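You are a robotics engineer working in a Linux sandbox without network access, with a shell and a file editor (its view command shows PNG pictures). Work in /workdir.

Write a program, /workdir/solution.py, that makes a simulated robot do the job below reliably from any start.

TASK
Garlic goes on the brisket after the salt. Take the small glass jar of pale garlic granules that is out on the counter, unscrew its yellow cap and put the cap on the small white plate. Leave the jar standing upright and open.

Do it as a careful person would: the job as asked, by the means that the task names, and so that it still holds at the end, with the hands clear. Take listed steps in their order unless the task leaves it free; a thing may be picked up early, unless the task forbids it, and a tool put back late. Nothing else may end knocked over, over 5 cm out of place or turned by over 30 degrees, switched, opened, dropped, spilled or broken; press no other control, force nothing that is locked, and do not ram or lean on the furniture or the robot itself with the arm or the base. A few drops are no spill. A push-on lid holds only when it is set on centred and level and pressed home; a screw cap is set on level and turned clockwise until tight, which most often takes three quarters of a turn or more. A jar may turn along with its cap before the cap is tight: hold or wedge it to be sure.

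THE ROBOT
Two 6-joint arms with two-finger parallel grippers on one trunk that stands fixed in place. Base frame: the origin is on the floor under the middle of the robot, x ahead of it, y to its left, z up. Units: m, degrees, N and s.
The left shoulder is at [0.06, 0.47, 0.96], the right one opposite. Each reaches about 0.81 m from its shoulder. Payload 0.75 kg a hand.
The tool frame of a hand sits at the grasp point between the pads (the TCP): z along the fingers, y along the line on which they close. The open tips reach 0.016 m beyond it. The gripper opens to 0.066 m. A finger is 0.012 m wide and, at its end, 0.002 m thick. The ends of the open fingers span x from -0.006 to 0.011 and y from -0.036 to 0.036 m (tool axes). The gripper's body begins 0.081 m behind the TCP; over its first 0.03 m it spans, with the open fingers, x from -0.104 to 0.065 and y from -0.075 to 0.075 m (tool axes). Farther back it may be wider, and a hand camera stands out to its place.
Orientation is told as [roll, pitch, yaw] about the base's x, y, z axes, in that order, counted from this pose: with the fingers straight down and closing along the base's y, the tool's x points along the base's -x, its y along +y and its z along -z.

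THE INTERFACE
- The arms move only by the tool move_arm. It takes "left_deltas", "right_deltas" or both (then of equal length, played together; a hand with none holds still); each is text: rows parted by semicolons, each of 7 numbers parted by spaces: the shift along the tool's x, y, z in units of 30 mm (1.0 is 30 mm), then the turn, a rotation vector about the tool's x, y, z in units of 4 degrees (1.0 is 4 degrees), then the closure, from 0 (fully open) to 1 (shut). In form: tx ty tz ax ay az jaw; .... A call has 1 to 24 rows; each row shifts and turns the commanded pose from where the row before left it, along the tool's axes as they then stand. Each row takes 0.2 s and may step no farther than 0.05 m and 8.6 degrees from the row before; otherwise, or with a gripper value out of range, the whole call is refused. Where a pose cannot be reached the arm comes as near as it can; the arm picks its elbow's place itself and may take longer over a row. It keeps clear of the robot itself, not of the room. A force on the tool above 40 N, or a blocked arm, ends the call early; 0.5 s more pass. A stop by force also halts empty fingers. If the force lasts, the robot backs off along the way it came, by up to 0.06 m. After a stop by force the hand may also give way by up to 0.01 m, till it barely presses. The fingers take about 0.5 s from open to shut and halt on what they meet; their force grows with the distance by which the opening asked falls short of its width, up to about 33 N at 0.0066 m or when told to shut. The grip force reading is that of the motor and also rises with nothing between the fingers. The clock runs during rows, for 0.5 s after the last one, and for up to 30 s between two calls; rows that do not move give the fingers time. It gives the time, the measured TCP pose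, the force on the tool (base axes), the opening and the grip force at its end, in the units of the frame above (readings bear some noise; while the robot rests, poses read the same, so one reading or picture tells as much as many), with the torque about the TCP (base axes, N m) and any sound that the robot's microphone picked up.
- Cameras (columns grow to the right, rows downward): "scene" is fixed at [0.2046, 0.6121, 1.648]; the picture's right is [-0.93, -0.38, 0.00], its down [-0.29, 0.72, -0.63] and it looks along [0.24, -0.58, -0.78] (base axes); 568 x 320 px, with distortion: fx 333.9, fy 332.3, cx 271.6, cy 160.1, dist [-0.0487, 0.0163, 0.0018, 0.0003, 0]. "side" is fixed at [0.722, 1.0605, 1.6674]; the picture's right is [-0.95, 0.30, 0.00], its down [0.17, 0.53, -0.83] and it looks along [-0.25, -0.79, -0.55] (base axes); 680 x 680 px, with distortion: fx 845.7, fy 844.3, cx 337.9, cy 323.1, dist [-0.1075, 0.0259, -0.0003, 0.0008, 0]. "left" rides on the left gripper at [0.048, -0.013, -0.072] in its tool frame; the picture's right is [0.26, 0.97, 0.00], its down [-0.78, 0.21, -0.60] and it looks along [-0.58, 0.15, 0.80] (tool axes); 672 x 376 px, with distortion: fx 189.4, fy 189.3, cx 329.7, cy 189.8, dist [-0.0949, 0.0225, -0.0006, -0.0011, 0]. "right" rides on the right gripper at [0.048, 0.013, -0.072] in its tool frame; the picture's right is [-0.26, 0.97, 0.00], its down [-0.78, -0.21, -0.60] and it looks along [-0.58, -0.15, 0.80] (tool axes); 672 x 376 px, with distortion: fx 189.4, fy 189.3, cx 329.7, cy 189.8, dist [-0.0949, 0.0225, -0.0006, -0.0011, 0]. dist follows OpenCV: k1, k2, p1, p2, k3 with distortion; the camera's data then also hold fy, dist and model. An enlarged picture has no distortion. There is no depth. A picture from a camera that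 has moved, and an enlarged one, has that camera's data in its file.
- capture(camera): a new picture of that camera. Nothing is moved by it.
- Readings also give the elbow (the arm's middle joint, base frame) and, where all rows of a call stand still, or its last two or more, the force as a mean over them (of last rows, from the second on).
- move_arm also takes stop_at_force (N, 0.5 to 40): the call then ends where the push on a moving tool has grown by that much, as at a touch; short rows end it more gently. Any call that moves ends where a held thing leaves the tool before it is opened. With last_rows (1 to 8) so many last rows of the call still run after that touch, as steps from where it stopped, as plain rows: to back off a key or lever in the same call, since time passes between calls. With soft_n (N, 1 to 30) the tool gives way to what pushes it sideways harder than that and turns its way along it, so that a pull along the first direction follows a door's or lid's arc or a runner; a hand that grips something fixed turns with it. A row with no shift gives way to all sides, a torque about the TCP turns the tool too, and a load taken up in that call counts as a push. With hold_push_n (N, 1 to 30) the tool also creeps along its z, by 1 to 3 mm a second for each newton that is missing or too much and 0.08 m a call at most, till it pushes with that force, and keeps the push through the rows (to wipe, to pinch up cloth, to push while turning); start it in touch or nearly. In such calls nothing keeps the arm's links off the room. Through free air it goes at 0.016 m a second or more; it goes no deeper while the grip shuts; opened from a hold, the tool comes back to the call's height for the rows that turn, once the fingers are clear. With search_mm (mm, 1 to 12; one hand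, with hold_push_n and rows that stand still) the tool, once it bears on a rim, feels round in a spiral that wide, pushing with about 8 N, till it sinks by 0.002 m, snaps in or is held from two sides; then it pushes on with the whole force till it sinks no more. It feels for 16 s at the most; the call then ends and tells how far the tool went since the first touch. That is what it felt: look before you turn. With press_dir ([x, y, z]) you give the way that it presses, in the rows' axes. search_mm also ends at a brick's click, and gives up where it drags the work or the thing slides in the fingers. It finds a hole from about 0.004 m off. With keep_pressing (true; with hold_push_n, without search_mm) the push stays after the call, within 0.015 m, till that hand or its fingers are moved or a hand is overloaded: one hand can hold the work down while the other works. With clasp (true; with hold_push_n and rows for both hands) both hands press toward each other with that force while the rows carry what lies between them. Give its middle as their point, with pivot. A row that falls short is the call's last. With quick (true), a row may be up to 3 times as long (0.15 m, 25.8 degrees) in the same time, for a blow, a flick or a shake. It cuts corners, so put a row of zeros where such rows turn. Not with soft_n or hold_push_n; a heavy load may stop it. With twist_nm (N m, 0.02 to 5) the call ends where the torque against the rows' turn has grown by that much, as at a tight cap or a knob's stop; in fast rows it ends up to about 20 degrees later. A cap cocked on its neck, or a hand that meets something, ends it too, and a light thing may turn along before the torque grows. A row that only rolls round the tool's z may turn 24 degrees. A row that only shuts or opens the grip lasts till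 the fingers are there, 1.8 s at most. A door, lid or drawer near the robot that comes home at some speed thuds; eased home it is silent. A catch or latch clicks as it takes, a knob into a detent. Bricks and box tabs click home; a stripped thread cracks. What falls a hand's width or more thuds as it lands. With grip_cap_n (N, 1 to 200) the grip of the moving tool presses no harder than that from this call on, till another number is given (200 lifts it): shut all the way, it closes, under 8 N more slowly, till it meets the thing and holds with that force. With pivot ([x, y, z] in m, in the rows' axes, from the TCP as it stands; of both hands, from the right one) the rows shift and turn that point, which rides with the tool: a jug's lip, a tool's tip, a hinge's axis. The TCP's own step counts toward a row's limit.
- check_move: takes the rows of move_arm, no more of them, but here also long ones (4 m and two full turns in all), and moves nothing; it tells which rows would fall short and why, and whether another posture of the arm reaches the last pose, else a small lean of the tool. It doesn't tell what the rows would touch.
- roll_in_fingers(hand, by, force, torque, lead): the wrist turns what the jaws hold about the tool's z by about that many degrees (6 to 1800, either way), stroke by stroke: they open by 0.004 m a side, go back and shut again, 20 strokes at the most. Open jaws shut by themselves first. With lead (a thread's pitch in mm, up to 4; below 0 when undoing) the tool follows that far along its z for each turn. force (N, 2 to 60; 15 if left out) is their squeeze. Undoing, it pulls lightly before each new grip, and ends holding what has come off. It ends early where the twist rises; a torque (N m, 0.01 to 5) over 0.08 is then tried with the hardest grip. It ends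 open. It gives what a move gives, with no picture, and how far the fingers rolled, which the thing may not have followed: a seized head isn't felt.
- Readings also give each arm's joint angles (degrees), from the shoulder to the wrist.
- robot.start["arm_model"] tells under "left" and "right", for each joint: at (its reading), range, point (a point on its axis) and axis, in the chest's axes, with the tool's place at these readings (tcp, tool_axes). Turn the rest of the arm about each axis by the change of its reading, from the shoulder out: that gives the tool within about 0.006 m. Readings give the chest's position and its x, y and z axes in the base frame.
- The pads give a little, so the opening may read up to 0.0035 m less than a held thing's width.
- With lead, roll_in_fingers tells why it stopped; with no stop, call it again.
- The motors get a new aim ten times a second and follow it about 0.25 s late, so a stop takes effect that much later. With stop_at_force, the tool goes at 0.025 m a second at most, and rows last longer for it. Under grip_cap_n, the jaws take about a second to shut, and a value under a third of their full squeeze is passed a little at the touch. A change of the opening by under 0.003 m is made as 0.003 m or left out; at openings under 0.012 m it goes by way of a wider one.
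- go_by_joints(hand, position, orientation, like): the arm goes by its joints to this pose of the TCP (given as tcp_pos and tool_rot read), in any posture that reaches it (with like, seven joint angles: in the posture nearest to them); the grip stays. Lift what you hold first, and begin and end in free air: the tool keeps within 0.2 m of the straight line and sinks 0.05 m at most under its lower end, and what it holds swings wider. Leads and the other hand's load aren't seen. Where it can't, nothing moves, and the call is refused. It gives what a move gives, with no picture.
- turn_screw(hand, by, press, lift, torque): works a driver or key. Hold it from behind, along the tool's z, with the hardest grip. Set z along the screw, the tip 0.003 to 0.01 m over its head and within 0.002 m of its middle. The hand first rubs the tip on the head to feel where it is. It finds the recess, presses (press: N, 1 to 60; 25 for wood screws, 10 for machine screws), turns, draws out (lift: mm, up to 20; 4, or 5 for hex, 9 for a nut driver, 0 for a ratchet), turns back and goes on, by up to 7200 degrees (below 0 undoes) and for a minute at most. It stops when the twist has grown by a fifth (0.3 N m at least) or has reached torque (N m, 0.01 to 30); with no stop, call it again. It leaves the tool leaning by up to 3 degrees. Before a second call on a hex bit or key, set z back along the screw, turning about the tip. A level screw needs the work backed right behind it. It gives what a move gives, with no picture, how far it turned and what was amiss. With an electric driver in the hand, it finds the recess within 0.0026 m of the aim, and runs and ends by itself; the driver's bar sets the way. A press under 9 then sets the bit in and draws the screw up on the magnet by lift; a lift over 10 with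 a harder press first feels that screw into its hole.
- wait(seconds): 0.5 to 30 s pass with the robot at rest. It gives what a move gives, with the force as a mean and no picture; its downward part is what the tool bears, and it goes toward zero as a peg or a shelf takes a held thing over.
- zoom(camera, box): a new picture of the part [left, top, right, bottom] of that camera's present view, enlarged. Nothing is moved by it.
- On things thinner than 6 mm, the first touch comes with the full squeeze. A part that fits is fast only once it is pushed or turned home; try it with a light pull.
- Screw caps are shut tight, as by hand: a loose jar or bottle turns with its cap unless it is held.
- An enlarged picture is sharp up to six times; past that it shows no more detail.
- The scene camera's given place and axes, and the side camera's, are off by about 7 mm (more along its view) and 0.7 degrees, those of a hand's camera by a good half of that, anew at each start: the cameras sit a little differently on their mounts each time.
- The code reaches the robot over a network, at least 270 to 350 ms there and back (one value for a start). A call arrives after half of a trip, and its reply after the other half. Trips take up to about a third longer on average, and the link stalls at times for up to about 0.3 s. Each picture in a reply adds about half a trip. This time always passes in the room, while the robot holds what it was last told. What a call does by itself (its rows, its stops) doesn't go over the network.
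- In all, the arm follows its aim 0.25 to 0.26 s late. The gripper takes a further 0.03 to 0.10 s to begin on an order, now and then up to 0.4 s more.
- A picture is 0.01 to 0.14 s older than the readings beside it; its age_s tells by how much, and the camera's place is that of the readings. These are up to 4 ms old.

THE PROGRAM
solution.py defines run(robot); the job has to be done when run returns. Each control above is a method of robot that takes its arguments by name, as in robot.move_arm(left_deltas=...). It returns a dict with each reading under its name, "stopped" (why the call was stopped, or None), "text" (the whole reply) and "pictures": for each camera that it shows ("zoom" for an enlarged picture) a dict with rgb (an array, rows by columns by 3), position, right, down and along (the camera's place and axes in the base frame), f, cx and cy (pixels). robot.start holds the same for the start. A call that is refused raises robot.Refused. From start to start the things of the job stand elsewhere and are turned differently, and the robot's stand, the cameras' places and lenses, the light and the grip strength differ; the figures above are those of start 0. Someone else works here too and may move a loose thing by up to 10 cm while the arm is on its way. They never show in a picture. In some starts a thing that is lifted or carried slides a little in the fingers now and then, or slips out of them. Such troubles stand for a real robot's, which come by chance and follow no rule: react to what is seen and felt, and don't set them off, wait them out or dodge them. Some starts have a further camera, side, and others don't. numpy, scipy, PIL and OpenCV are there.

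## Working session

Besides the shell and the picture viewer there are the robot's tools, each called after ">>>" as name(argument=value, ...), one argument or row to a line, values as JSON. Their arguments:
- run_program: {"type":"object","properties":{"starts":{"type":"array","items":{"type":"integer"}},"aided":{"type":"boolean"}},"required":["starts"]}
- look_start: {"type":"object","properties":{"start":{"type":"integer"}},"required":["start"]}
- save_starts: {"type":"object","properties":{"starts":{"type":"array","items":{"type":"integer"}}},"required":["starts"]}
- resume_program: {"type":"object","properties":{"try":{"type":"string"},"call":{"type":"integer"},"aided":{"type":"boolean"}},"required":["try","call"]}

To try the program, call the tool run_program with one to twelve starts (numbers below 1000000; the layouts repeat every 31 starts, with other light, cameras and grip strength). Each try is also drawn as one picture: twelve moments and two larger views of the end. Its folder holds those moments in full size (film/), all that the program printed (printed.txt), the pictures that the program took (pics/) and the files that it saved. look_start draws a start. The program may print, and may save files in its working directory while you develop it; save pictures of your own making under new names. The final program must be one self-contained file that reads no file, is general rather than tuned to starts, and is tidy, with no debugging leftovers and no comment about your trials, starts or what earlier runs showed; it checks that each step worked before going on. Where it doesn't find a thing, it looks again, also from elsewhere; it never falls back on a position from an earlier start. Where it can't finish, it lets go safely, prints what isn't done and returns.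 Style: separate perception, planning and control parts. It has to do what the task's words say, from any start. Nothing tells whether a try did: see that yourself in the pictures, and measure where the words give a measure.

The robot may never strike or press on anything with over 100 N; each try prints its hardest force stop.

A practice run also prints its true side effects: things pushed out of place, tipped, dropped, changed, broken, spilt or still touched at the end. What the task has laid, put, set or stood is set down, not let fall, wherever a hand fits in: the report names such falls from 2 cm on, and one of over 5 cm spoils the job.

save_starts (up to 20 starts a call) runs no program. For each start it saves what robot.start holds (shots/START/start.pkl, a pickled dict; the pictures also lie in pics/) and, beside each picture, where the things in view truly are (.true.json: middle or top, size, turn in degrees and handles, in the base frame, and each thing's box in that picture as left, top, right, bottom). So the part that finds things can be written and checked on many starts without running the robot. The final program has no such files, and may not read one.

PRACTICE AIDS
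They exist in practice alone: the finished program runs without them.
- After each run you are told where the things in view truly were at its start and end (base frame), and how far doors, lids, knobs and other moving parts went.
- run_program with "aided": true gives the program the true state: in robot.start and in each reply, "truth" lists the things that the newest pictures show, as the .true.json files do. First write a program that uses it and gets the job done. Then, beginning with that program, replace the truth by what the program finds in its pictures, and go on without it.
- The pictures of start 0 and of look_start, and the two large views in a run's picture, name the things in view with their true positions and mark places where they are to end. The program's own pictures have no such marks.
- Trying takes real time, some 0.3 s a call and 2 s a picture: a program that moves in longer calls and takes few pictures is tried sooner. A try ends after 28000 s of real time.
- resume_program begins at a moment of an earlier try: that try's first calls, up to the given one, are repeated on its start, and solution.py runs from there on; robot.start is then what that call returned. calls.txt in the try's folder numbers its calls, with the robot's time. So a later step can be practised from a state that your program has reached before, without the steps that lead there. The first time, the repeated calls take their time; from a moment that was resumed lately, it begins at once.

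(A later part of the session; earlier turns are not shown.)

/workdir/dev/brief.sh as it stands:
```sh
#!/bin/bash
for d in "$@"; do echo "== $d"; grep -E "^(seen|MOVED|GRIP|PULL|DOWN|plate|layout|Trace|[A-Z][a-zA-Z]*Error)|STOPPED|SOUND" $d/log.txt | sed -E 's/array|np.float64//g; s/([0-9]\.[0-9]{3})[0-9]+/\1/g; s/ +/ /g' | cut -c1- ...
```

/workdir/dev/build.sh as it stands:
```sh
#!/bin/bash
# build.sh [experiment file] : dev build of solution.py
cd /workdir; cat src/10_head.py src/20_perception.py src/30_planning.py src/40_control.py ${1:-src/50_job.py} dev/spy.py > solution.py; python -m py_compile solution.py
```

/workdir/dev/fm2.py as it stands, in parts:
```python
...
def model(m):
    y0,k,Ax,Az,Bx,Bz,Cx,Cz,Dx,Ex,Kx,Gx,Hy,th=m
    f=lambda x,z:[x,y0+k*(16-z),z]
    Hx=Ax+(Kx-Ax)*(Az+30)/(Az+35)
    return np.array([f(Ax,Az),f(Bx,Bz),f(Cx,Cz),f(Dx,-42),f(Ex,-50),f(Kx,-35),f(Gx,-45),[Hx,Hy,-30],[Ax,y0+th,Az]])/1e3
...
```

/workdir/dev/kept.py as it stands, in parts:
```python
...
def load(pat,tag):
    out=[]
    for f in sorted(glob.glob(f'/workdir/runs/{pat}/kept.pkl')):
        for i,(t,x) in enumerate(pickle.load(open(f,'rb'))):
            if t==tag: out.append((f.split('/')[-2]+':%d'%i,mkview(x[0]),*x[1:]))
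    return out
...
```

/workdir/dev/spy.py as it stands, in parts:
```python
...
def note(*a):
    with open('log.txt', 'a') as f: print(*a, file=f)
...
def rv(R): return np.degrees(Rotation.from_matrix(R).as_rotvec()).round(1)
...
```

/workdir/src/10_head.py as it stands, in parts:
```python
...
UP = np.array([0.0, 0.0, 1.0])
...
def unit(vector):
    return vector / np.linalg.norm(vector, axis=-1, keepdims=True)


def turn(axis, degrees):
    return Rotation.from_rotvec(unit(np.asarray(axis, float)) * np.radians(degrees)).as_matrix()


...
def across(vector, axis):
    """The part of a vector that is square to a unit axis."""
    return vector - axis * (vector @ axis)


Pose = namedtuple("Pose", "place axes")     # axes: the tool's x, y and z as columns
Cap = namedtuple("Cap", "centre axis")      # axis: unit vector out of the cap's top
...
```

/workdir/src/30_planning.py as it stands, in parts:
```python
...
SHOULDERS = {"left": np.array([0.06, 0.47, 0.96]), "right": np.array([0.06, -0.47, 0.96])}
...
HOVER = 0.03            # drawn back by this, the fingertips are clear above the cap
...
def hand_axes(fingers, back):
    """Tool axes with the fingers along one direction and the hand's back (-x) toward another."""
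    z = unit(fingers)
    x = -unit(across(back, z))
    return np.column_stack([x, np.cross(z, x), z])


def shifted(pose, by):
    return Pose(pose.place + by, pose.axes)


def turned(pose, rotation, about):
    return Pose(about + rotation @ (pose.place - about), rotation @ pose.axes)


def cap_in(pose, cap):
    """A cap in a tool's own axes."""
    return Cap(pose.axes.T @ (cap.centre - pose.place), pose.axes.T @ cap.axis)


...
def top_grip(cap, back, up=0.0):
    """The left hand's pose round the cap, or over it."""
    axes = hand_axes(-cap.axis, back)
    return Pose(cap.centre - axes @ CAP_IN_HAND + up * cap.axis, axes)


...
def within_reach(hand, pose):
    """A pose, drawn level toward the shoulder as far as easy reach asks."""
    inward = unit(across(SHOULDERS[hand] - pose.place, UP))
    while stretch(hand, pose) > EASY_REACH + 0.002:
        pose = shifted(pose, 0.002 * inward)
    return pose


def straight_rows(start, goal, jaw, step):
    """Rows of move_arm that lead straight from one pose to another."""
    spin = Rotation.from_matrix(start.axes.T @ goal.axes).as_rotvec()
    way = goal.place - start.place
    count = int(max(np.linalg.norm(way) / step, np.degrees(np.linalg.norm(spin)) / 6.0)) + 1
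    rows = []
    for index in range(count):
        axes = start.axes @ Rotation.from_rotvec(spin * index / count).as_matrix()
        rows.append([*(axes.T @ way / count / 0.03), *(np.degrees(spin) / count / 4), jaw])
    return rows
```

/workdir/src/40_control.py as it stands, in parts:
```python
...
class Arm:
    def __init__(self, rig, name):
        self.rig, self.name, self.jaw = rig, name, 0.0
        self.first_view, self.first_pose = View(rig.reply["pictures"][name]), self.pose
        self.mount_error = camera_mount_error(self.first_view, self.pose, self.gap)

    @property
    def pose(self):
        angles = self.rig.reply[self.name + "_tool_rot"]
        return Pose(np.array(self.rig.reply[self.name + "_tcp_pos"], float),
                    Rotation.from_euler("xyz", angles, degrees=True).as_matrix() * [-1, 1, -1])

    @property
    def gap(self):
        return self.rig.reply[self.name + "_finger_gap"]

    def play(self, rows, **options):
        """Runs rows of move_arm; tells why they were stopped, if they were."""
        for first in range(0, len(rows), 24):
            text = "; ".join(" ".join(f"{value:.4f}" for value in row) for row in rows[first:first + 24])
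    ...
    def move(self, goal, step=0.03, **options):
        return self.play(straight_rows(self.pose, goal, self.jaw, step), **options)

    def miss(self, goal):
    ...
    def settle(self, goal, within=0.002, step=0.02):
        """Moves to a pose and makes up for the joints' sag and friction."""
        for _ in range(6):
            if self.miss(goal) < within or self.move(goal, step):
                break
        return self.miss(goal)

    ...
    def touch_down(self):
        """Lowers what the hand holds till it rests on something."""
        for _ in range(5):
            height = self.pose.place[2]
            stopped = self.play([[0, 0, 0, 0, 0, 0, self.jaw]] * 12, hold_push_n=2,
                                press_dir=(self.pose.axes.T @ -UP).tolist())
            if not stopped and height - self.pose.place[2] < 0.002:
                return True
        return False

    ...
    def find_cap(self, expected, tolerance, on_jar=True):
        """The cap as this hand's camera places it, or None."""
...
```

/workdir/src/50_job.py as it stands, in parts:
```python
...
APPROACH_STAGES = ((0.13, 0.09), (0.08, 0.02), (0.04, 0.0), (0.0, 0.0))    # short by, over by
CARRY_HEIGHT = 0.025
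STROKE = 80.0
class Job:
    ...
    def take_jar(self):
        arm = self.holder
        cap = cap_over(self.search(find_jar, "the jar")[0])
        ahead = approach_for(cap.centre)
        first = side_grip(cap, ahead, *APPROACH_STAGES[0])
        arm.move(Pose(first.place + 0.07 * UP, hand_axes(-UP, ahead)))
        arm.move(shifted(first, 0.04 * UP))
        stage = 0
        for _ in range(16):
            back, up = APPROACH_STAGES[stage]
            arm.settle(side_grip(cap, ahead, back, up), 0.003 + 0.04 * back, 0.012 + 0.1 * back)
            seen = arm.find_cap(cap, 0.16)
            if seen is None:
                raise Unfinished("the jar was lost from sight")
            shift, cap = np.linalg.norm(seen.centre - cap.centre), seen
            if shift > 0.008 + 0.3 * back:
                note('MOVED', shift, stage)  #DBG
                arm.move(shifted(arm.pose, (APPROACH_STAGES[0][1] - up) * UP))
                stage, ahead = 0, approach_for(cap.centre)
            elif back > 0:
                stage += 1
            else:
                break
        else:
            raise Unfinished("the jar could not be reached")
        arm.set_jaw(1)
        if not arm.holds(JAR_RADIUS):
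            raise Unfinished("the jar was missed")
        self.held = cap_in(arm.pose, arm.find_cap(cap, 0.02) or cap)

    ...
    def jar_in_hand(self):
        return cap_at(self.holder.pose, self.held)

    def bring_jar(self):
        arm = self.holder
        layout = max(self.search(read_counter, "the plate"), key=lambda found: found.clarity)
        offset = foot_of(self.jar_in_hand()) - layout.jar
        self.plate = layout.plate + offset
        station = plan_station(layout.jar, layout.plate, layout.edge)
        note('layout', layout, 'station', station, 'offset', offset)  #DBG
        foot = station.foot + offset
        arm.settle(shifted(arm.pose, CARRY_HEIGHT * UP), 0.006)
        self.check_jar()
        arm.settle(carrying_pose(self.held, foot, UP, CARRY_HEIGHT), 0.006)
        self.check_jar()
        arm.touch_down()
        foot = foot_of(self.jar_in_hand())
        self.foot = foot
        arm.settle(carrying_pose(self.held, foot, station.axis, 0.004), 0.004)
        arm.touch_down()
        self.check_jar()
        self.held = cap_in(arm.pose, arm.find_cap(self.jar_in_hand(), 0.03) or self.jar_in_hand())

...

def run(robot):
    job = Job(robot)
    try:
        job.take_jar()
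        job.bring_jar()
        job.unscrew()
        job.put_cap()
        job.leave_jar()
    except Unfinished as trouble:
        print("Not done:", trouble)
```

```bash
cd /workdir && cp -r src src_v1 && python - <<'E'
import re
p=open('src/30_planning.py').read()
i=p.index('def straight_rows')
p=p[:i]+'''def twist_between(start, goal):
    """The shift and the turn (radians) from one pose to another, in the base frame."""
    return np.append(goal.place - start.place,
                     Rotation.from_matrix(goal.axes @ start.axes.T).as_rotvec())


def twisted(pose, twist):
    return Pose(pose.place + twist[:3], Rotation.from_rotvec(twist[3:]).as_matrix() @ pose.axes)


def straight_path(start, goal, step, step_degrees=6.0):
    twist = twist_between(start, goal)
    count = 1 + int(max(np.linalg.norm(twist[:3]) / step,
                        np.degrees(np.linalg.norm(twist[3:])) / step_degrees))
    return [twisted(start, twist * index / count) for index in range(1, count + 1)]


def rows_through(start, aims, jaw):
    """Rows of move_arm that lead from a pose through others."""
    rows = []
    for aim in aims:
        for pose in straight_path(start, aim, 0.045, 8.0):
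            shift, spin = twist_between(start, pose).reshape(2, 3) @ start.axes
            rows.append([*(shift / 0.03), *(np.degrees(spin) / 4), jaw])
            start = pose
    return rows


class Linkage:
    """An arm's joints (in radians). Each sticks until its motor has wound up against the
    friction, so an aim has to lead a joint by that much in the direction that it is to go."""

    FULL_WIND = np.radians([0.12, 0.85, 0.0, 0.3, 0.15, 0.25, 0.1])

    def __init__(self, model, chest):
        self.zero, self.axes = np.radians(model["at"]), np.array(model["axis"], float)
        self.points = np.array(model["point"]) + chest
        self.tool = Pose(np.array(model["tcp"]) + chest, np.array(model["tool_axes"]).T)

    def state(self, angles):
        """The tool's pose and its Jacobian."""
        rotation, shift, axes, points = np.eye(3), np.zeros(3), [], []
        for axis, point, angle in zip(self.axes, self.points, angles - self.zero):
            axes.append(rotation @ axis)
            points.append(rotation @ point + shift)
            rotation = rotation @ Rotation.from_rotvec(axis * angle).as_matrix()
            shift = points[-1] - rotation @ point
        pose = Pose(rotation @ self.tool.place + shift, rotation @ self.tool.axes)
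        return pose, np.hstack([np.cross(axes, pose.place - points), axes]).T

    def wound(self, wind, change):
        return np.clip(wind + 8 * change, -self.FULL_WIND, self.FULL_WIND)

    def lead(self, start, path, angles, wind):
        """The aims that take the tool along a path, and the joints' wind at its end."""
        aims, first_wind = [], wind
        drift = twist_between(start, self.state(angles)[0])
        for pose in path:
            reached, jacobian = self.state(angles)
            miss = twist_between(reached, twisted(pose, drift))
            change = np.linalg.lstsq(jacobian, miss, rcond=0.005)[0]
            angles, wind = angles + change, self.wound(wind, change)
            aims.append(twisted(pose, jacobian @ (wind - first_wind)))
        return aims, wind
'''
open('src/30_planning.py','w').write(p)
c=open('src/40_control.py').read()
c=c.replace('''        self.first_view, self.first_pose''','''        self.linkage = Linkage(rig.reply["arm_model"][name], np.array(rig.reply["chest position"]))
        self.wind = np.zeros(7)
        self.first_view, self.first_pose''',1)
c=c.replace('''    @property
    def gap(self):''','''    @property
    def angles(self):
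        return np.radians(self.rig.reply[self.name + "_joint angles"])

    @property
    def gap(self):''')
c=c.replace('''        return self.play(straight_rows(self.pose, goal, self.jaw, step), **options)
''','''        start = self.pose
        aims, self.wind = self.linkage.lead(start, straight_path(start, goal, step), self.angles, self.wind)
        stopped = self.play(rows_through(start, aims, self.jaw), **options)
        note('MV', self.name, 'way', ((goal.place - start.place) * 1000).round(), 'err', ((self.pose.place - goal.place) * 1000).round(1), rv(self.pose.axes @ goal.axes.T))  #DBG
        if stopped:
            self.wind = np.zeros(7)
        return stopped
''')
c=c.replace('''            height = self.pose.place[2]
''','''            height, angles = self.pose.place[2], self.angles
''').replace('''            if not stopped and height''','''            self.wind = self.linkage.wound(self.wind, self.angles - angles)
            if not stopped and height''')
open('src/40_control.py','w').write(c)
j=open('src/50_job.py').read()
j=j.replace("arm.move(Pose(first.place + 0.07 * UP, hand_axes(-UP, ahead)))","arm.move(within_reach('right', Pose(first.place + 0.07 * UP, hand_axes(-UP, ahead))))")
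j=j.replace("CARRY_HEIGHT = 0.025","CARRY_HEIGHT = 0.012")
j=j.replace("UP, CARRY_HEIGHT), 0.006)","UP, CARRY_HEIGHT), 0.006, 0.01)")
open('src/50_job.py','w').write(j)
E
dev/build.sh
```

```text
(no output)
```

>>> run_program(
  starts=[1,0,4],
  aided=true,
)

```text
start 1: the program ran to its end; ended at 155 s after 90 calls; force stops 0; side effects: none; picture: runs/011_start1/film.png
truly, at the start (base frame, m): spice jar middle [0.478, 0.038, 0.96], turned 61.0 degrees; side plate middle [0.473, 0.223, 0.92], turned -108.0 degrees; lid middle [0.478, 0.038, 1.004], turned 61.0 degrees
truly, at the end (base frame, m): spice jar middle [0.368, 0.097, 0.96], turned 76.0 degrees; side plate middle [0.471, 0.231, 0.92], turned -107.0 degrees; lid middle [0.478, 0.234, 0.925], turned 143.0 degrees; tap lever middle [0.64, 0.58, 0.98], turned to -0.0 degrees (shut 0.0, open 40.0); mixer tap spout middle [0.718, 0.52, 1.181], turned to 0.0 degrees (shut 0.0, open 60.0)
truly, parts that move: mixer tap spout turns from 0 (shut) to 60 (open) degrees: 0 at the start, 0 to 0 on the way, 0 at the end; tap lever turns from 0 (shut) to 40 (open) degrees: -0 at the start, -0 to -0 on the way, -0 at the end

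start 0: the program ran to its end; ended at 144 s after 82 calls; force stops 0; side effects: none; picture: runs/011_start0/film.png
truly, at the start (base frame, m): spice jar middle [0.526, 0.032, 0.96], turned -147.0 degrees; side plate middle [0.492, 0.312, 0.92], turned -8.0 degrees; lid middle [0.526, 0.032, 1.004], turned -147.0 degrees
truly, at the end (base frame, m): spice jar middle [0.429, 0.14, 0.96], turned -132.0 degrees; side plate middle [0.492, 0.312, 0.92], turned -8.0 degrees; lid middle [0.491, 0.313, 0.925], turned -51.0 degrees; tap lever middle [0.69, 0.58, 0.98], turned to -0.0 degrees (shut 0.0, open 40.0); mixer tap spout middle [0.768, 0.52, 1.181], turned to 0.0 degrees (shut 0.0, open 60.0); bottle of dish soap middle [0.672, 0.68, 1.017], turned 80.0 degrees; cap of the dish soap middle [0.672, 0.68, 1.117], turned 80.0 degrees
truly, parts that move: tap lever turns from 0 (shut) to 40 (open) degrees: -0 at the start, -0 to -0 on the way, -0 at the end; mixer tap spout turns from 0 (shut) to 60 (open) degrees: 0 at the start, 0 to 0 on the way, 0 at the end

start 4: the program ran to its end; ended at 151 s after 85 calls; force stops 0; side effects: none; picture: runs/011_start4/film.png
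truly, at the start (base frame, m): spice jar middle [0.376, 0.062, 0.96], turned 48.0 degrees; side plate middle [0.47, 0.228, 0.92], turned -91.0 degrees; lid middle [0.376, 0.062, 1.004], turned 48.0 degrees; pepper lid middle [0.702, -0.166, 1.039], turned -125.0 degrees
truly, at the end (base frame, m): spice jar middle [0.361, 0.099, 0.96], turned 47.0 degrees; side plate middle [0.47, 0.228, 0.92], turned -91.0 degrees; lid middle [0.47, 0.229, 0.925], turned 119.0 degrees; tap lever middle [0.64, 0.58, 0.98], turned to -0.0 degrees (shut 0.0, open 40.0); mixer tap spout middle [0.718, 0.52, 1.181], turned to 0.0 degrees (shut 0.0, open 60.0)
truly, parts that move: tap lever turns from 0 (shut) to 40 (open) degrees: -0 at the start, -0 to -0 on the way, -0 at the end; mixer tap spout turns from 0 (shut) to 60 (open) degrees: 0 at the start, 0 to 0 on the way, 0 at the end
```

```bash
cd /workdir && grep -E '^(MV|GRIP|DOWN|seen|PULL)|STOP|SOUND' runs/011_start1/log.txt | sed -E 's/array//g; s/([0-9]\.[0-9]{2})[0-9]+/\1/g; s/ +/ /g'| cut -c1-150;  for s in 0 4; do grep -A16 '^layout' runs/011_start$s/log.txt | sed -E 's/ +/ /g' | cut -c1-170; done
```

```text
MV left way [ 1. 229. 53.] err [-0.5 0.6 -0.7] [-0.8 0.3 0.4]
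MV right way [ 50. 5. -23.] err [-0.5 0.8 -1.6] [-0.1 0. -0.3]
MV right way [ 60. 82. -28.] err [ 1.3 -0.7 0.9] [0.3 0.4 0. ]
MV right way [ -1. 1. -41.] err [0.5 0.1 0.3] [ 0. -0.2 0.1]
seen right (([ -7.43, -10.00, -1.22]), ([ 0.31, -0.69, 57.29]), ([ 19.60, -5.46, 127.52]))
MV right way [ 36. 13. -72.] err [ 0.4 -2.3 -2. ] [-0.3 -0.2 -0.2]
seen right (([11.85, 2.92, 4.44]), ([ 9.49, 2.30, 56.45]), ([-49.43 , -0.51, 82.64]))
MV right way [41. 22. -6.] err [-1.2 1.9 -0.3] [-0.3 0.1 0.2]
seen right (([-11.66, -1.56, -4.57]), ([ 0.70, -0.57 , 57.28]), ([-40.58, 1.33, 19.98]))
MV right way [ 30. 17. -11.] err [ 0.9 0.7 -1.2] [0.2 0.5 0.1]
seen right (([1.73, 0.45, 1.85]), ([ 0.07, -1.29, 57.28]), ([-41.72, -0.29, -10.88]))
seen right (([-1.10, -0.82, -1.75]), ([ 0.49, -0.95, 57.28]), ([-38.64, -0.18, -12.41]))
MV left way [ 2. -2. -3.] err [ 3.1 -0.9 -4. ] [-0. 0.6 0.1]
MV right way [ 0. 0. 12.] err [ 0.2 -1.1 -11.9] [-0.9 0.6 -0.1]
MV right way [-0. 1. 12.] err [-1.2 0.6 -3.4] [-0.2 0.4 0.1]
MV right way [-109. 54. 3.] err [ 0.3 -0.6 2.6] [-0. -0.8 0.2]
MV right way [2. 3. 4.] err [-0.2 -0.1 -4.6] [-0.4 0.4 0.2]
MV right way [0. 0. 5.] err [ 1.3 -1.6 -4.8] [-0.7 0.5 -0.3]
MV right way [-1. 2. 5.] err [-0.5 1. -0.8] [ 0.2 -0.2 -0. ]
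seen right (([0.05, 0.65, 0.43]), ([-1.12, -2.43, 57.23]), ([-39.15, 0.30, -12.06]))
MV left way [ 19. -273. -71.] err [0.9 1.6 1.5] [ 0.4 -0.3 0.4]
seen left (([-5.32, -0.14, 1.83]), ([-5.26, -2.74, 56.98]), ([-3.14, 77.63, 85.67]))
MV left way [ 43. -62. -45.] err [-0. -0.5 -1.2] [-0.1 0.4 -0.5]
seen left (([-0.69, -0.07, -0.70 ]), ([-5.26, -2.81, 56.98]), ([ 2.06, -0.71, 42.45]))
MV left way [ 2. 3. -34.] err [-0.4 -1.6 -3.8] [0.4 0.1 0.3]
MV left way [0. 2. 4.] err [-0.5 -1.2 -2. ] [ 0.2 0.1 -0.2]
seen left (([-2.57, -0.49, -0.64]), ([-2.27, -3.75, 57.12]), ([ 0.03, -0.75 , 6.48]))
MV left way [-2. 1. 1.] err [0.7 1.3 2.5] [-0.1 0. -0.2]
MV left way [-1. -1. -3.] err [ 0.4 0.1 -1.2] [-0.2 -0.2 -0.1]
GRIP 0.03 0.03 [0.38 0.09 0.96]
MV left way [-0. -0. 0.] err [-1. -0.7 4.2] [-0.4 0.4 0.2]
MV left way [ 1. 1. -4.] err [ 0.8 0.9 -0.8] [ 0.1 -0.2 -0. ]
seen left (([-0.76 , -0.42, 0.63]), ([-2.17, -3.23, 57.16]), ([0.59, 1.24, 6.39]))
MV left way [-2. -1. 1.] err [-1.5 -0.4 -1.4] [ 0. 0.3 -0.3]
MV left way [2. 0. 1.] err [ 0.4 0.5 -0.6] [ 0.3 -0.2 -0.2]
GRIP 0.03 0.03 [0.38 0.09 0.96]
MV left way [-2. -1. -1.] err [-0.8 -2.2 -2.4] [-0.3 0. 0.1]
seen left (([ 0.08, -0.29, 0.92 ]), ([-2.48, -2.89, 57.16]), ([ 3.19, -2.11, 4.84 ]))
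MV left way [1. 2. 3.] err [-0.2 0.7 3.1] [ 0.2 0. -0. ]
MV left way [ 0. -1. -3.] err [ 0.5 -0.3 -1.3] [-0.1 -0.1 -0.2]
GRIP 0.03 0.03 [0.38 0.09 0.96]
MV left way [-1. -1. -0.] err [ 0.1 -0.9 3.1] [-0. -0.3 0.4]
seen left (([ 0.87, -0.34, 0.83]), ([-2.22, -2.78, 57.18 ]), ([ 2.54, -0.45, 10.33]))
MV left way [ 1. 1. -2.] err [-1. -1.1 -0.9] [-0. -0.3 -0.2]
GRIP 0.03 0.03 [0.38 0.09 0.96]
PULL 0.01 [0.38 0.09 0.96]
MV left way [-1. -1. 14.] err [-2.3 -1. 4.4] [-0.1 -0.1 -0.1]
MV left way [ 2. 1. -4.] err [-0.3 -2. 1.4] [-0.3 -0.1 -0.1]
MV left way [-43. 55. 15.] err [ 1.5 -0.2 -1.6] [0.3 0.1 0. ]
MV right way [-1. -4. 6.] err [-0.9 0.6 -5.4] [-0.2 0.8 -0. ]
MV right way [ 1. -1. 5.] err [ 0.6 -0.7 -5.5] [-0.5 0.6 0. ]
MV right way [-1. 1. 6.] err [ 0.2 -0.7 -3.2] [-0.4 0.1 -0.1]
MV left way [99. 65. -3.] err [-0.4 0.7 -0.1] [-0.6 0.5 -0.2]
MV left way [ 0. -1. 0.] err [1.5 0.2 0.8] [ 0.1 -0.1 0. ]
MV left way [ 30. 11. -60.] err [-1.6 -1.3 1.6] [-0.2 -0. 0.1]
MV left way [ 28. 9. -37.] err [-0.2 1.8 -1.9] [0.1 0.3 0. ]
DOWN [0.48 0.22 0.93] 0.03
MV left way [-5. 1. 41.] err [-0.2 1.3 -6.1] [0.7 0.5 0. ]
MV left way [-39. -8. 56.] err [ 1. -0.7 2.6] [-0.1 -0.2 0.2]
seen left (([2.91, 8.03, 3.83]), ([-0.41, -1.43 , 57.27]), ([-45.68, 7.68, 98.32]))
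MV right way [-12. -9. 1.] err [ 0.7 -2. -7.6] [-0.5 0.5 -0.1]
MV right way [-1. 2. 8.] err [-0.9 -1.5 -1.1] [-0.2 0.2 -0.1]
MV right way [-11. -8. 3.] err [0.7 1.5 2.5] [ 0.2 -0. 0.3]
MV right way [-16. -14. -0.] err [ 0.5 -0.1 -1. ] [ 0.2 -0.2 -0.2]
MV right way [-39. -31. 40.] err [-0.9 0.1 4.1] [ 0. -0.2 0.1]
layout Layout(jar=array([0.5342, 0.0376, 0.91 ]), plate=array([0.501, 0.311, 0.91 ]), edge=np.float64(0.3520000000000001), clarity=np.float32(0.9262186)) station Station(
#19 move_arm {'right_deltas': 1} t=24.9
 r [0.5178, 0.0417, 0.962] [-7.3, -74.0, 30.9] F[-0.8, 0.5, -8.7] T[-0.06, -0.24, -0.3] gap 0.0409 33.2 q[57, 42, 0, 72, -99, 33, 109]
MV right way [ 0. 0. 12.] err [ 0.5 0.1 -11.5] [-0.8 0.4 -0.1]
#20 move_arm {'right_deltas': 1} t=25.9
 r [0.5175, 0.0427, 0.9689] [-6.1, -74.3, 30.0] F[9.8, 16.3, -9.9] T[0.03, -0.07, -0.38] gap 0.0409 32.7 q[57, 42, 0, 72, -98, 32, 108]
MV right way [-1. -0. 12.] err [ 0.2 1.1 -4.6] [-0.4 0.3 0.1]
#21 move_arm {'right_deltas': 14} t=29.5
 r [0.4145, 0.1374, 0.9865] [1.3, -75.9, 36.2] F[-8.4, -19.0, 1.0] T[0.0, -0.16, -0.24] gap 0.0409 33.1 q[68, 43, 0, 68, -98, 29, 107]
MV right way [-102. 95. 5.] err [-1.2 -0.1 13. ] [ 0.3 -0.9 -0.1]
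#22 move_arm {'right_deltas': 2} t=30.7
 r [0.416, 0.1377, 0.974] [3.3, -75.2, 34.2] F[-2.5, -2.8, 3.7] T[0.04, -0.02, -0.38] gap 0.0409 33.0 q[68, 44, 0, 68, -98, 29, 108]
MV right way [ 1. 0. -13.] err [0.3 0.2 0.5] [ 0.3 -0.1 -0.1]
#23 move_arm {'right_deltas': 12, 'hold_push_n': 2, 'press_dir': [0.9668233886044592, -0.01470448649652295, 0.25502218202396454]} t=33.9
 r [0.4161, 0.139, 0.9612] [3.4, -76.0, 34.6] F[1.2, 1.0, 6.3] T[-0.08, 0.3, 0.34] gap 0.0409 33.2 q[67, 45, 0, 68, -104, 29, 114]
#24 move_arm {'right_deltas': 12, 'hold_push_n': 2, 'press_dir': [0.9702957262759967, -0.014347510316638723, 0.24149607143440333]} t=37.1
 r [0.4161, 0.139, 0.9611] [3.0, -76.1, 35.0] F[0.0, 1.7, 6.9] T[-0.11, 0.23, 0.32] gap 0.0409 32.6 q[67, 45, 0, 68, -104, 29, 114]
layout Layout(jar=array([0.3889, 0.0503, 0.91 ]), plate=array([0.477, 0.221, 0.91 ]), edge=np.float64(0.30400000000000005), clarity=np.float32(0.8931711)) station Station
#19 move_arm {'right_deltas': 1} t=28.4
 r [0.3931, 0.0463, 0.966] [5.5, -69.5, 30.1] F[2.5, 4.6, -10.7] T[0.01, -0.27, -0.24] gap 0.04 25.4 q[66, 28, 0, 95, -107, 29, 123]
MV right way [ 0. 0. 12.] err [ -0.2 -2.3 -12.2] [-0.9 0.6 -0.3]
#20 move_arm {'right_deltas': 1} t=29.4
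 r [0.3922, 0.0494, 0.9765] [7.4, -69.9, 29.0] F[0.3, 3.0, -10.8] T[-0.02, -0.17, -0.34] gap 0.04 25.9 q[66, 27, 0, 94, -107, 28, 122]
MV right way [ 0. 2. 12.] err [-1.1 0.8 -1.7] [-0.1 0.6 0.4]
#21 move_arm {'right_deltas': 4} t=31.1
 r [0.3753, 0.0787, 0.9912] [0.7, -73.6, 37.7] F[-4.9, -15.0, 0.8] T[-0.07, 0.16, 0.37] gap 0.04 25.6 q[69, 29, 0, 90, -108, 31, 120]
MV right way [-17. 30. 2.] err [-0.3 -0.3 12.8] [ 0.7 -0.8 0.2]
#22 move_arm {'right_deltas': 2} t=32.4
 r [0.376, 0.0793, 0.9761] [0.3, -72.6, 37.7] F[-4.6, -14.1, 3.1] T[-0.02, 0.33, 0.29] gap 0.04 26.0 q[69, 31, 0, 90, -108, 31, 121]
MV right way [ 0. 0. -13.] err [ 0.4 0.3 -2.3] [-0. -0.1 -0.2]
#23 move_arm {'right_deltas': 12, 'hold_push_n': 2, 'press_dir': [0.9542403285162772, -0.0015657667723719126, 0.29903669307889724]} t=35.7
 r [0.3769, 0.0826, 0.9672] [2.1, -73.8, 36.1] F[0.0, -2.7, 6.1] T[-0.09, 0.4, 0.25] gap 0.04 25.7 q[69, 32, 0, 90, -112, 32, 126]
#24 move_arm {'right_deltas': 12, 'hold_push_n': 2, 'press_dir': [0.9602936856769432, -0.010223268821421494, 0.278803733876714]} t=39.0
 r [0.377, 0.0826, 0.9672] [2.0, -73.9, 36.1] F[-1.6, -2.7, 6.5] T[-0.04, 0.36, 0.24] gap 0.04 25.7 q[69, 32, 0, 90, -112, 32, 126]
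```

```bash
cd /workdir && python - <<'E'
p=open('src/30_planning.py').read()
p=p.replace('''    FULL_WIND = np.radians([0.12, 0.85, 0.0, 0.3, 0.15, 0.25, 0.1])

''','')
p=p.replace('''    def wound(self, wind, change):
        return np.clip(wind + 8 * change, -self.FULL_WIND, self.FULL_WIND)
''','''    def wound(self, wind, change, pose):
        """The wind after the joints have turned. The shoulder's friction grows with its load."""
        reach = np.linalg.norm((pose.place - self.points[1])[:2])
        full = np.radians([0.12, 0.15 + 1.6 * reach, 0.0, 0.33, 0.15, 0.25, 0.1])
        return np.clip(wind + 8 * change, -full, full)
''').replace("self.wound(wind, change)\n","self.wound(wind, change, pose)\n")
open('src/30_planning.py','w').write(p)
c=open('src/40_control.py').read()
c=c.replace("self.angles - angles)","self.angles - angles, self.pose)")
open('src/40_control.py','w').write(c)
j=open('src/50_job.py').read()
j=j[:j.index('def run(robot)')]+'''
def run(robot):
    job = Job(robot); job.take_jar(); job.bring_jar()
    arm = job.opener
    cap, back = job.jar_in_hand(), -job.holder.pose.axes[:, 2]
    inward = unit(across(SHOULDERS["left"] - cap.centre, UP))
    arm.settle(shifted(top_grip(cap, back, HOVER + 0.05), 0.08 * inward), 0.01, 0.03)
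    first = arm.find_cap(cap, 0.08)
    arm.settle(top_grip(first, back, HOVER + 0.005), 0.005)
    cap = arm.find_cap(first, 0.03); axis = unit(first.axis + cap.axis)
    for a in range(-80, 181, 20):
        b = turn(axis, a) @ back
        arm.settle(top_grip(Cap(cap.centre, axis), b, 0.012), 0.003)
        cap = arm.find_cap(Cap(cap.centre, axis), 0.03) or cap
        arm.settle(top_grip(Cap(cap.centre, axis), b, 0.012), 0.003)
        h0 = job.holder.pose.place
        for _ in range(2): arm.play([[0,0,0,0,0,0,0]]*10, hold_push_n=2)
        c = arm.find_cap(Cap(cap.centre, axis), 0.03) or cap
        note('CLEAR', a, round(np.degrees(arm.angles[6])), (cap_in(arm.pose, c).centre*1000).round(1), ((job.holder.pose.place-h0)*1000).round(1), job.rig.reply['stopped'])
        arm.wind = arm.linkage.wound(arm.wind, np.radians([0,1,0,-1,0,1,0])*0, arm.pose)
        arm.settle(top_grip(Cap(cap.centre, axis), b, 0.014), 0.003)
'''
open('dev/exp4.py','w').write(j)
E
dev/build.sh dev/exp4.py
```

```text
(no output)
```

>>> run_program(
  starts=[1,4],
  aided=true,
)

```text
start 1: the program ran to its end; ended at 243 s after 134 calls; force stops 0; side effects: garlic is still touched; picture: runs/012_start1/film.png
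truly, at the start (base frame, m): spice jar middle [0.478, 0.038, 0.96], turned 61.0 degrees; side plate middle [0.473, 0.223, 0.92], turned -108.0 degrees; lid middle [0.478, 0.038, 1.004], turned 61.0 degrees
truly, at the end (base frame, m): spice jar middle [0.368, 0.095, 0.96], turned 72.0 degrees; side plate middle [0.473, 0.223, 0.92], turned -108.0 degrees; lid middle [0.368, 0.095, 1.005], turned 72.0 degrees; jar of black pepper middle [0.702, -0.166, 0.977], turned -125.0 degrees; pepper lid middle [0.702, -0.166, 1.039], turned -125.0 degrees
truly, parts that move: mixer tap spout turns from 0 (shut) to 60 (open) degrees: 0 at the start, 0 to 0 on the way, 0 at the end; tap lever turns from 0 (shut) to 40 (open) degrees: -0 at the start, -0 to -0 on the way, -0 at the end

start 4: the program ran to its end; ended at 274 s after 171 calls; force stops 2, the hardest at 40 N; side effects: garlic is still touched; picture: runs/012_start4/film.png
truly, at the start (base frame, m): spice jar middle [0.376, 0.062, 0.96], turned 48.0 degrees; side plate middle [0.47, 0.228, 0.92], turned -91.0 degrees; lid middle [0.376, 0.062, 1.004], turned 48.0 degrees; pepper lid middle [0.702, -0.166, 1.039], turned -125.0 degrees
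truly, at the end (base frame, m): spice jar middle [0.371, 0.086, 0.962], turned 41.0 degrees; side plate middle [0.47, 0.228, 0.92], turned -91.0 degrees; lid middle [0.376, 0.079, 1.006], turned 41.0 degrees; pepper lid middle [0.702, -0.166, 1.039], turned -125.0 degrees; jar of black pepper middle [0.702, -0.166, 0.977], turned -125.0 degrees
truly, parts that move: tap lever turns from 0 (shut) to 40 (open) degrees: -0 at the start, -0 to -0 on the way, -0 at the end; mixer tap spout turns from 0 (shut) to 60 (open) degrees: 0 at the start, 0 to 0 on the way, 0 at the end
```

```bash
cd /workdir && for s in 1 4; do grep -E '^(CLEAR|MV right)|STOP' runs/012_start$s/log.txt | cut -c1-260; done
```

```text
MV right way [ 51.   5. -23.] err [-0.   1.9 -2.2] [-0.   0.2 -0.2]
MV right way [ 59.  81. -28.] err [ 1.3 -2.3 -1.4] [ 0.1  0.2 -0.1]
MV right way [ -1.   2. -39.] err [-0.1  0.9  0. ] [0.  0.  0.1]
MV right way [ 37.  12. -72.] err [-0.  -1.5 -2. ] [-0.8 -0.2  0.1]
MV right way [ 37.  20. -16.] err [-0.5  1.5 -0.2] [0.3 0.1 0. ]
MV right way [37. 18.  1.] err [ 1.9  0.8 -2.3] [-0.2  0.6  0. ]
MV right way [-2. -1.  2.] err [ 1.   0.4 -0. ] [-0.  -0.3 -0.1]
MV right way [ 0.  0. 12.] err [-0.3 -0.5 -6.3] [-0.4  0.3 -0.2]
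MV right way [0. 0. 6.] err [-0.4  1.1 -1.2] [-0.   0.3  0.1]
MV right way [-110.   56.    1.] err [ 1.1 -1.3  1. ] [-0.4 -1.  -0. ]
MV right way [3. 2. 4.] err [-0.2  0.6 -4.6] [-0.3  0.4  0. ]
MV right way [ 0. -1.  5.] err [ 1.3 -0.6 -3.7] [-0.   0.5 -0.4]
MV right way [-1.  1.  4.] err [ 0.1  0.4 -1.4] [-0.1 -0.2  0.1]
CLEAR -80 -167 [ 1.2  1.  17.2] [-0.4  0.2 -0.3] None
CLEAR -60 -147 [ 2.1 -1.7  6.2] [ 0.3 -0.3 -0.1] None
CLEAR -40 -127 [ 2.3 -2.2  4.8] [ 0.2 -0.1 -0.1] None
CLEAR -20 -107 [ 2.4 -3.2 -1.4] [ 0.4 -0.2 -0.1] None
CLEAR 0 -87 [ 3.8 -1.6 -5.6] [0. 0. 0.] None
CLEAR 20 -67 [ 0.4 -3.1 -5.7] [ 0.   0.1 -0.1] None
CLEAR 40 -48 [ 3.5 -1.9 -2.1] [ 0.   0.  -0.1] None
CLEAR 60 -28 [ 3.6 -0.7 13.5] [0. 0. 0.] None
CLEAR 80 -7 [ 3.2 -1.6 14.9] [ 0.1 -0.1 -0.1] None
CLEAR 100 12 [ 4.5 -1.4 11.3] [ 0.1 -0.1 -0.1] None
CLEAR 120 32 [ 3.6  0.7 -1.4] [ 0.4 -0.2 -0.1] None
CLEAR 140 52 [1.4 1.7 2.8] [ 0.1 -0.1 -0.1] None
CLEAR 160 72 [ 5.6  0.1 -4.2] [ 0.1 -0.1 -0.1] None
CLEAR 180 92 [ 2.6  2.1 -8.9] [0. 0. 0.] None
MV right way [-23.   4.   8.] err [ 1.7  1.2 -5.1] [-0.4 -0.1 -0.6]
MV right way [ 20.  44. -25.] err [-1.5 -1.7  4.4] [0.1 0.1 0.2]
MV right way [  1.   2. -44.] err [-0.6  0.7  0.7] [ 0.3 -0.1 -0.1]
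MV right way [ 48.  22. -74.] err [ 1.5  1.2 -2.3] [-0.4 -0.1  0. ]
MV right way [34. 24. -3.] err [-0.2 -0.8 -0.9] [-0.1 -0.3  0. ]
MV right way [28. 26. -7.] err [ 0.   0.6 -1.4] [ 0.   0.4 -0.1]
MV right way [ 0.  0. 12.] err [-0.1 -2.3 -5. ] [-0.6  0.3 -0.3]
MV right way [-16.  31.   5.] err [-1.3  0.   3.4] [-0.2 -0.3  0. ]
MV right way [1. 1. 4.] err [ 1.4 -0.2 -4.4] [-0.4  0.7  0.1]
MV right way [-1.  0.  4.] err [ 0.4 -1.6 -4.5] [-0.3  0.1 -0.3]
MV right way [-0.  2.  5.] err [-0.5  0.5 -1.7] [-0.5  0.1 -0.2]
      l [0.3551, 0.1052, 1.0287] [-1.0, 5.5, 140.8] F[4.2, -5.8, 3.5] T[0.28, 0.12, 0.06] gap 0.0661 0.0 q[52, 18, 0, 71, -2, 85, -167] STOPPED stopped in row 1 (left hand): the force on the tool passed its limit at 40 N (the readings are from after the stop) 
CLEAR -80 -167 [-4.4  6.2 19.9] [ 0.1 -0.2 -0.3] None
CLEAR -60 -146 [ 2.7  1.2 19.8] [ 1.  -0.4 -0.1] None
CLEAR -40 -126 [ 1.7 -1.1  4.1] [0.2 0.2 0. ] None
CLEAR -20 -106 [ 2.9 -2.7  3.3] [ 0.1  0.1 -0.1] None
CLEAR 0 -86 [ 4.6 -0.3 -2.6] [0. 0. 0.] None
CLEAR 20 -66 [ 3.1 -1.1 -4. ] [0. 0. 0.] None
CLEAR 40 -46 [ 1.5 -4.5  6.1] [0. 0. 0.] None
CLEAR 60 -26 [-0.4 -2.8  2. ] [0. 0. 0.] None
      l [0.3519, 0.1101, 1.0262] [2.8, -4.4, -58.7] F[7.3, -9.7, 6.7] T[0.36, 0.18, -0.01] gap 0.065 0.7 q[52, 18, 0, 73, -2, 85, -7] STOPPED stopped in row 1 (left hand): the force on the tool passed its limit at 40 N (the readings are from after the stop) (h
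CLEAR 80 -7 [-12.4   1.5  21.7] [-0.7  0.   0.1] None
      l [0.3629, 0.0979, 1.0271] [1.5, -4.9, -45.8] F[5.4, -6.1, 4.4] T[0.15, 0.31, 0.04] gap 0.0655 0.0 q[52, 21, 0, 67, -2, 87, 6] STOPPED stopped in row 4 (right hand): the arm was blocked (hand on the other arm); the commanded pose is now the measured one
CLEAR 100 12 [-2.6 -2.7 19. ] [ 0.5 -0.3 -0.1] None
CLEAR 120 33 [ 6.3 -0.2 14.9] [-0.2  0.  -0.1] None
CLEAR 140 52 [ 2.3 -1.7 -1.9] [-0.3  0.1 -0.7] None
CLEAR 160 73 [5.5 1.6 3.7] [0.1 0.  0. ] None
CLEAR 180 93 [5.4 0.4 3.7] [-0.2  0.2  0. ] None
```

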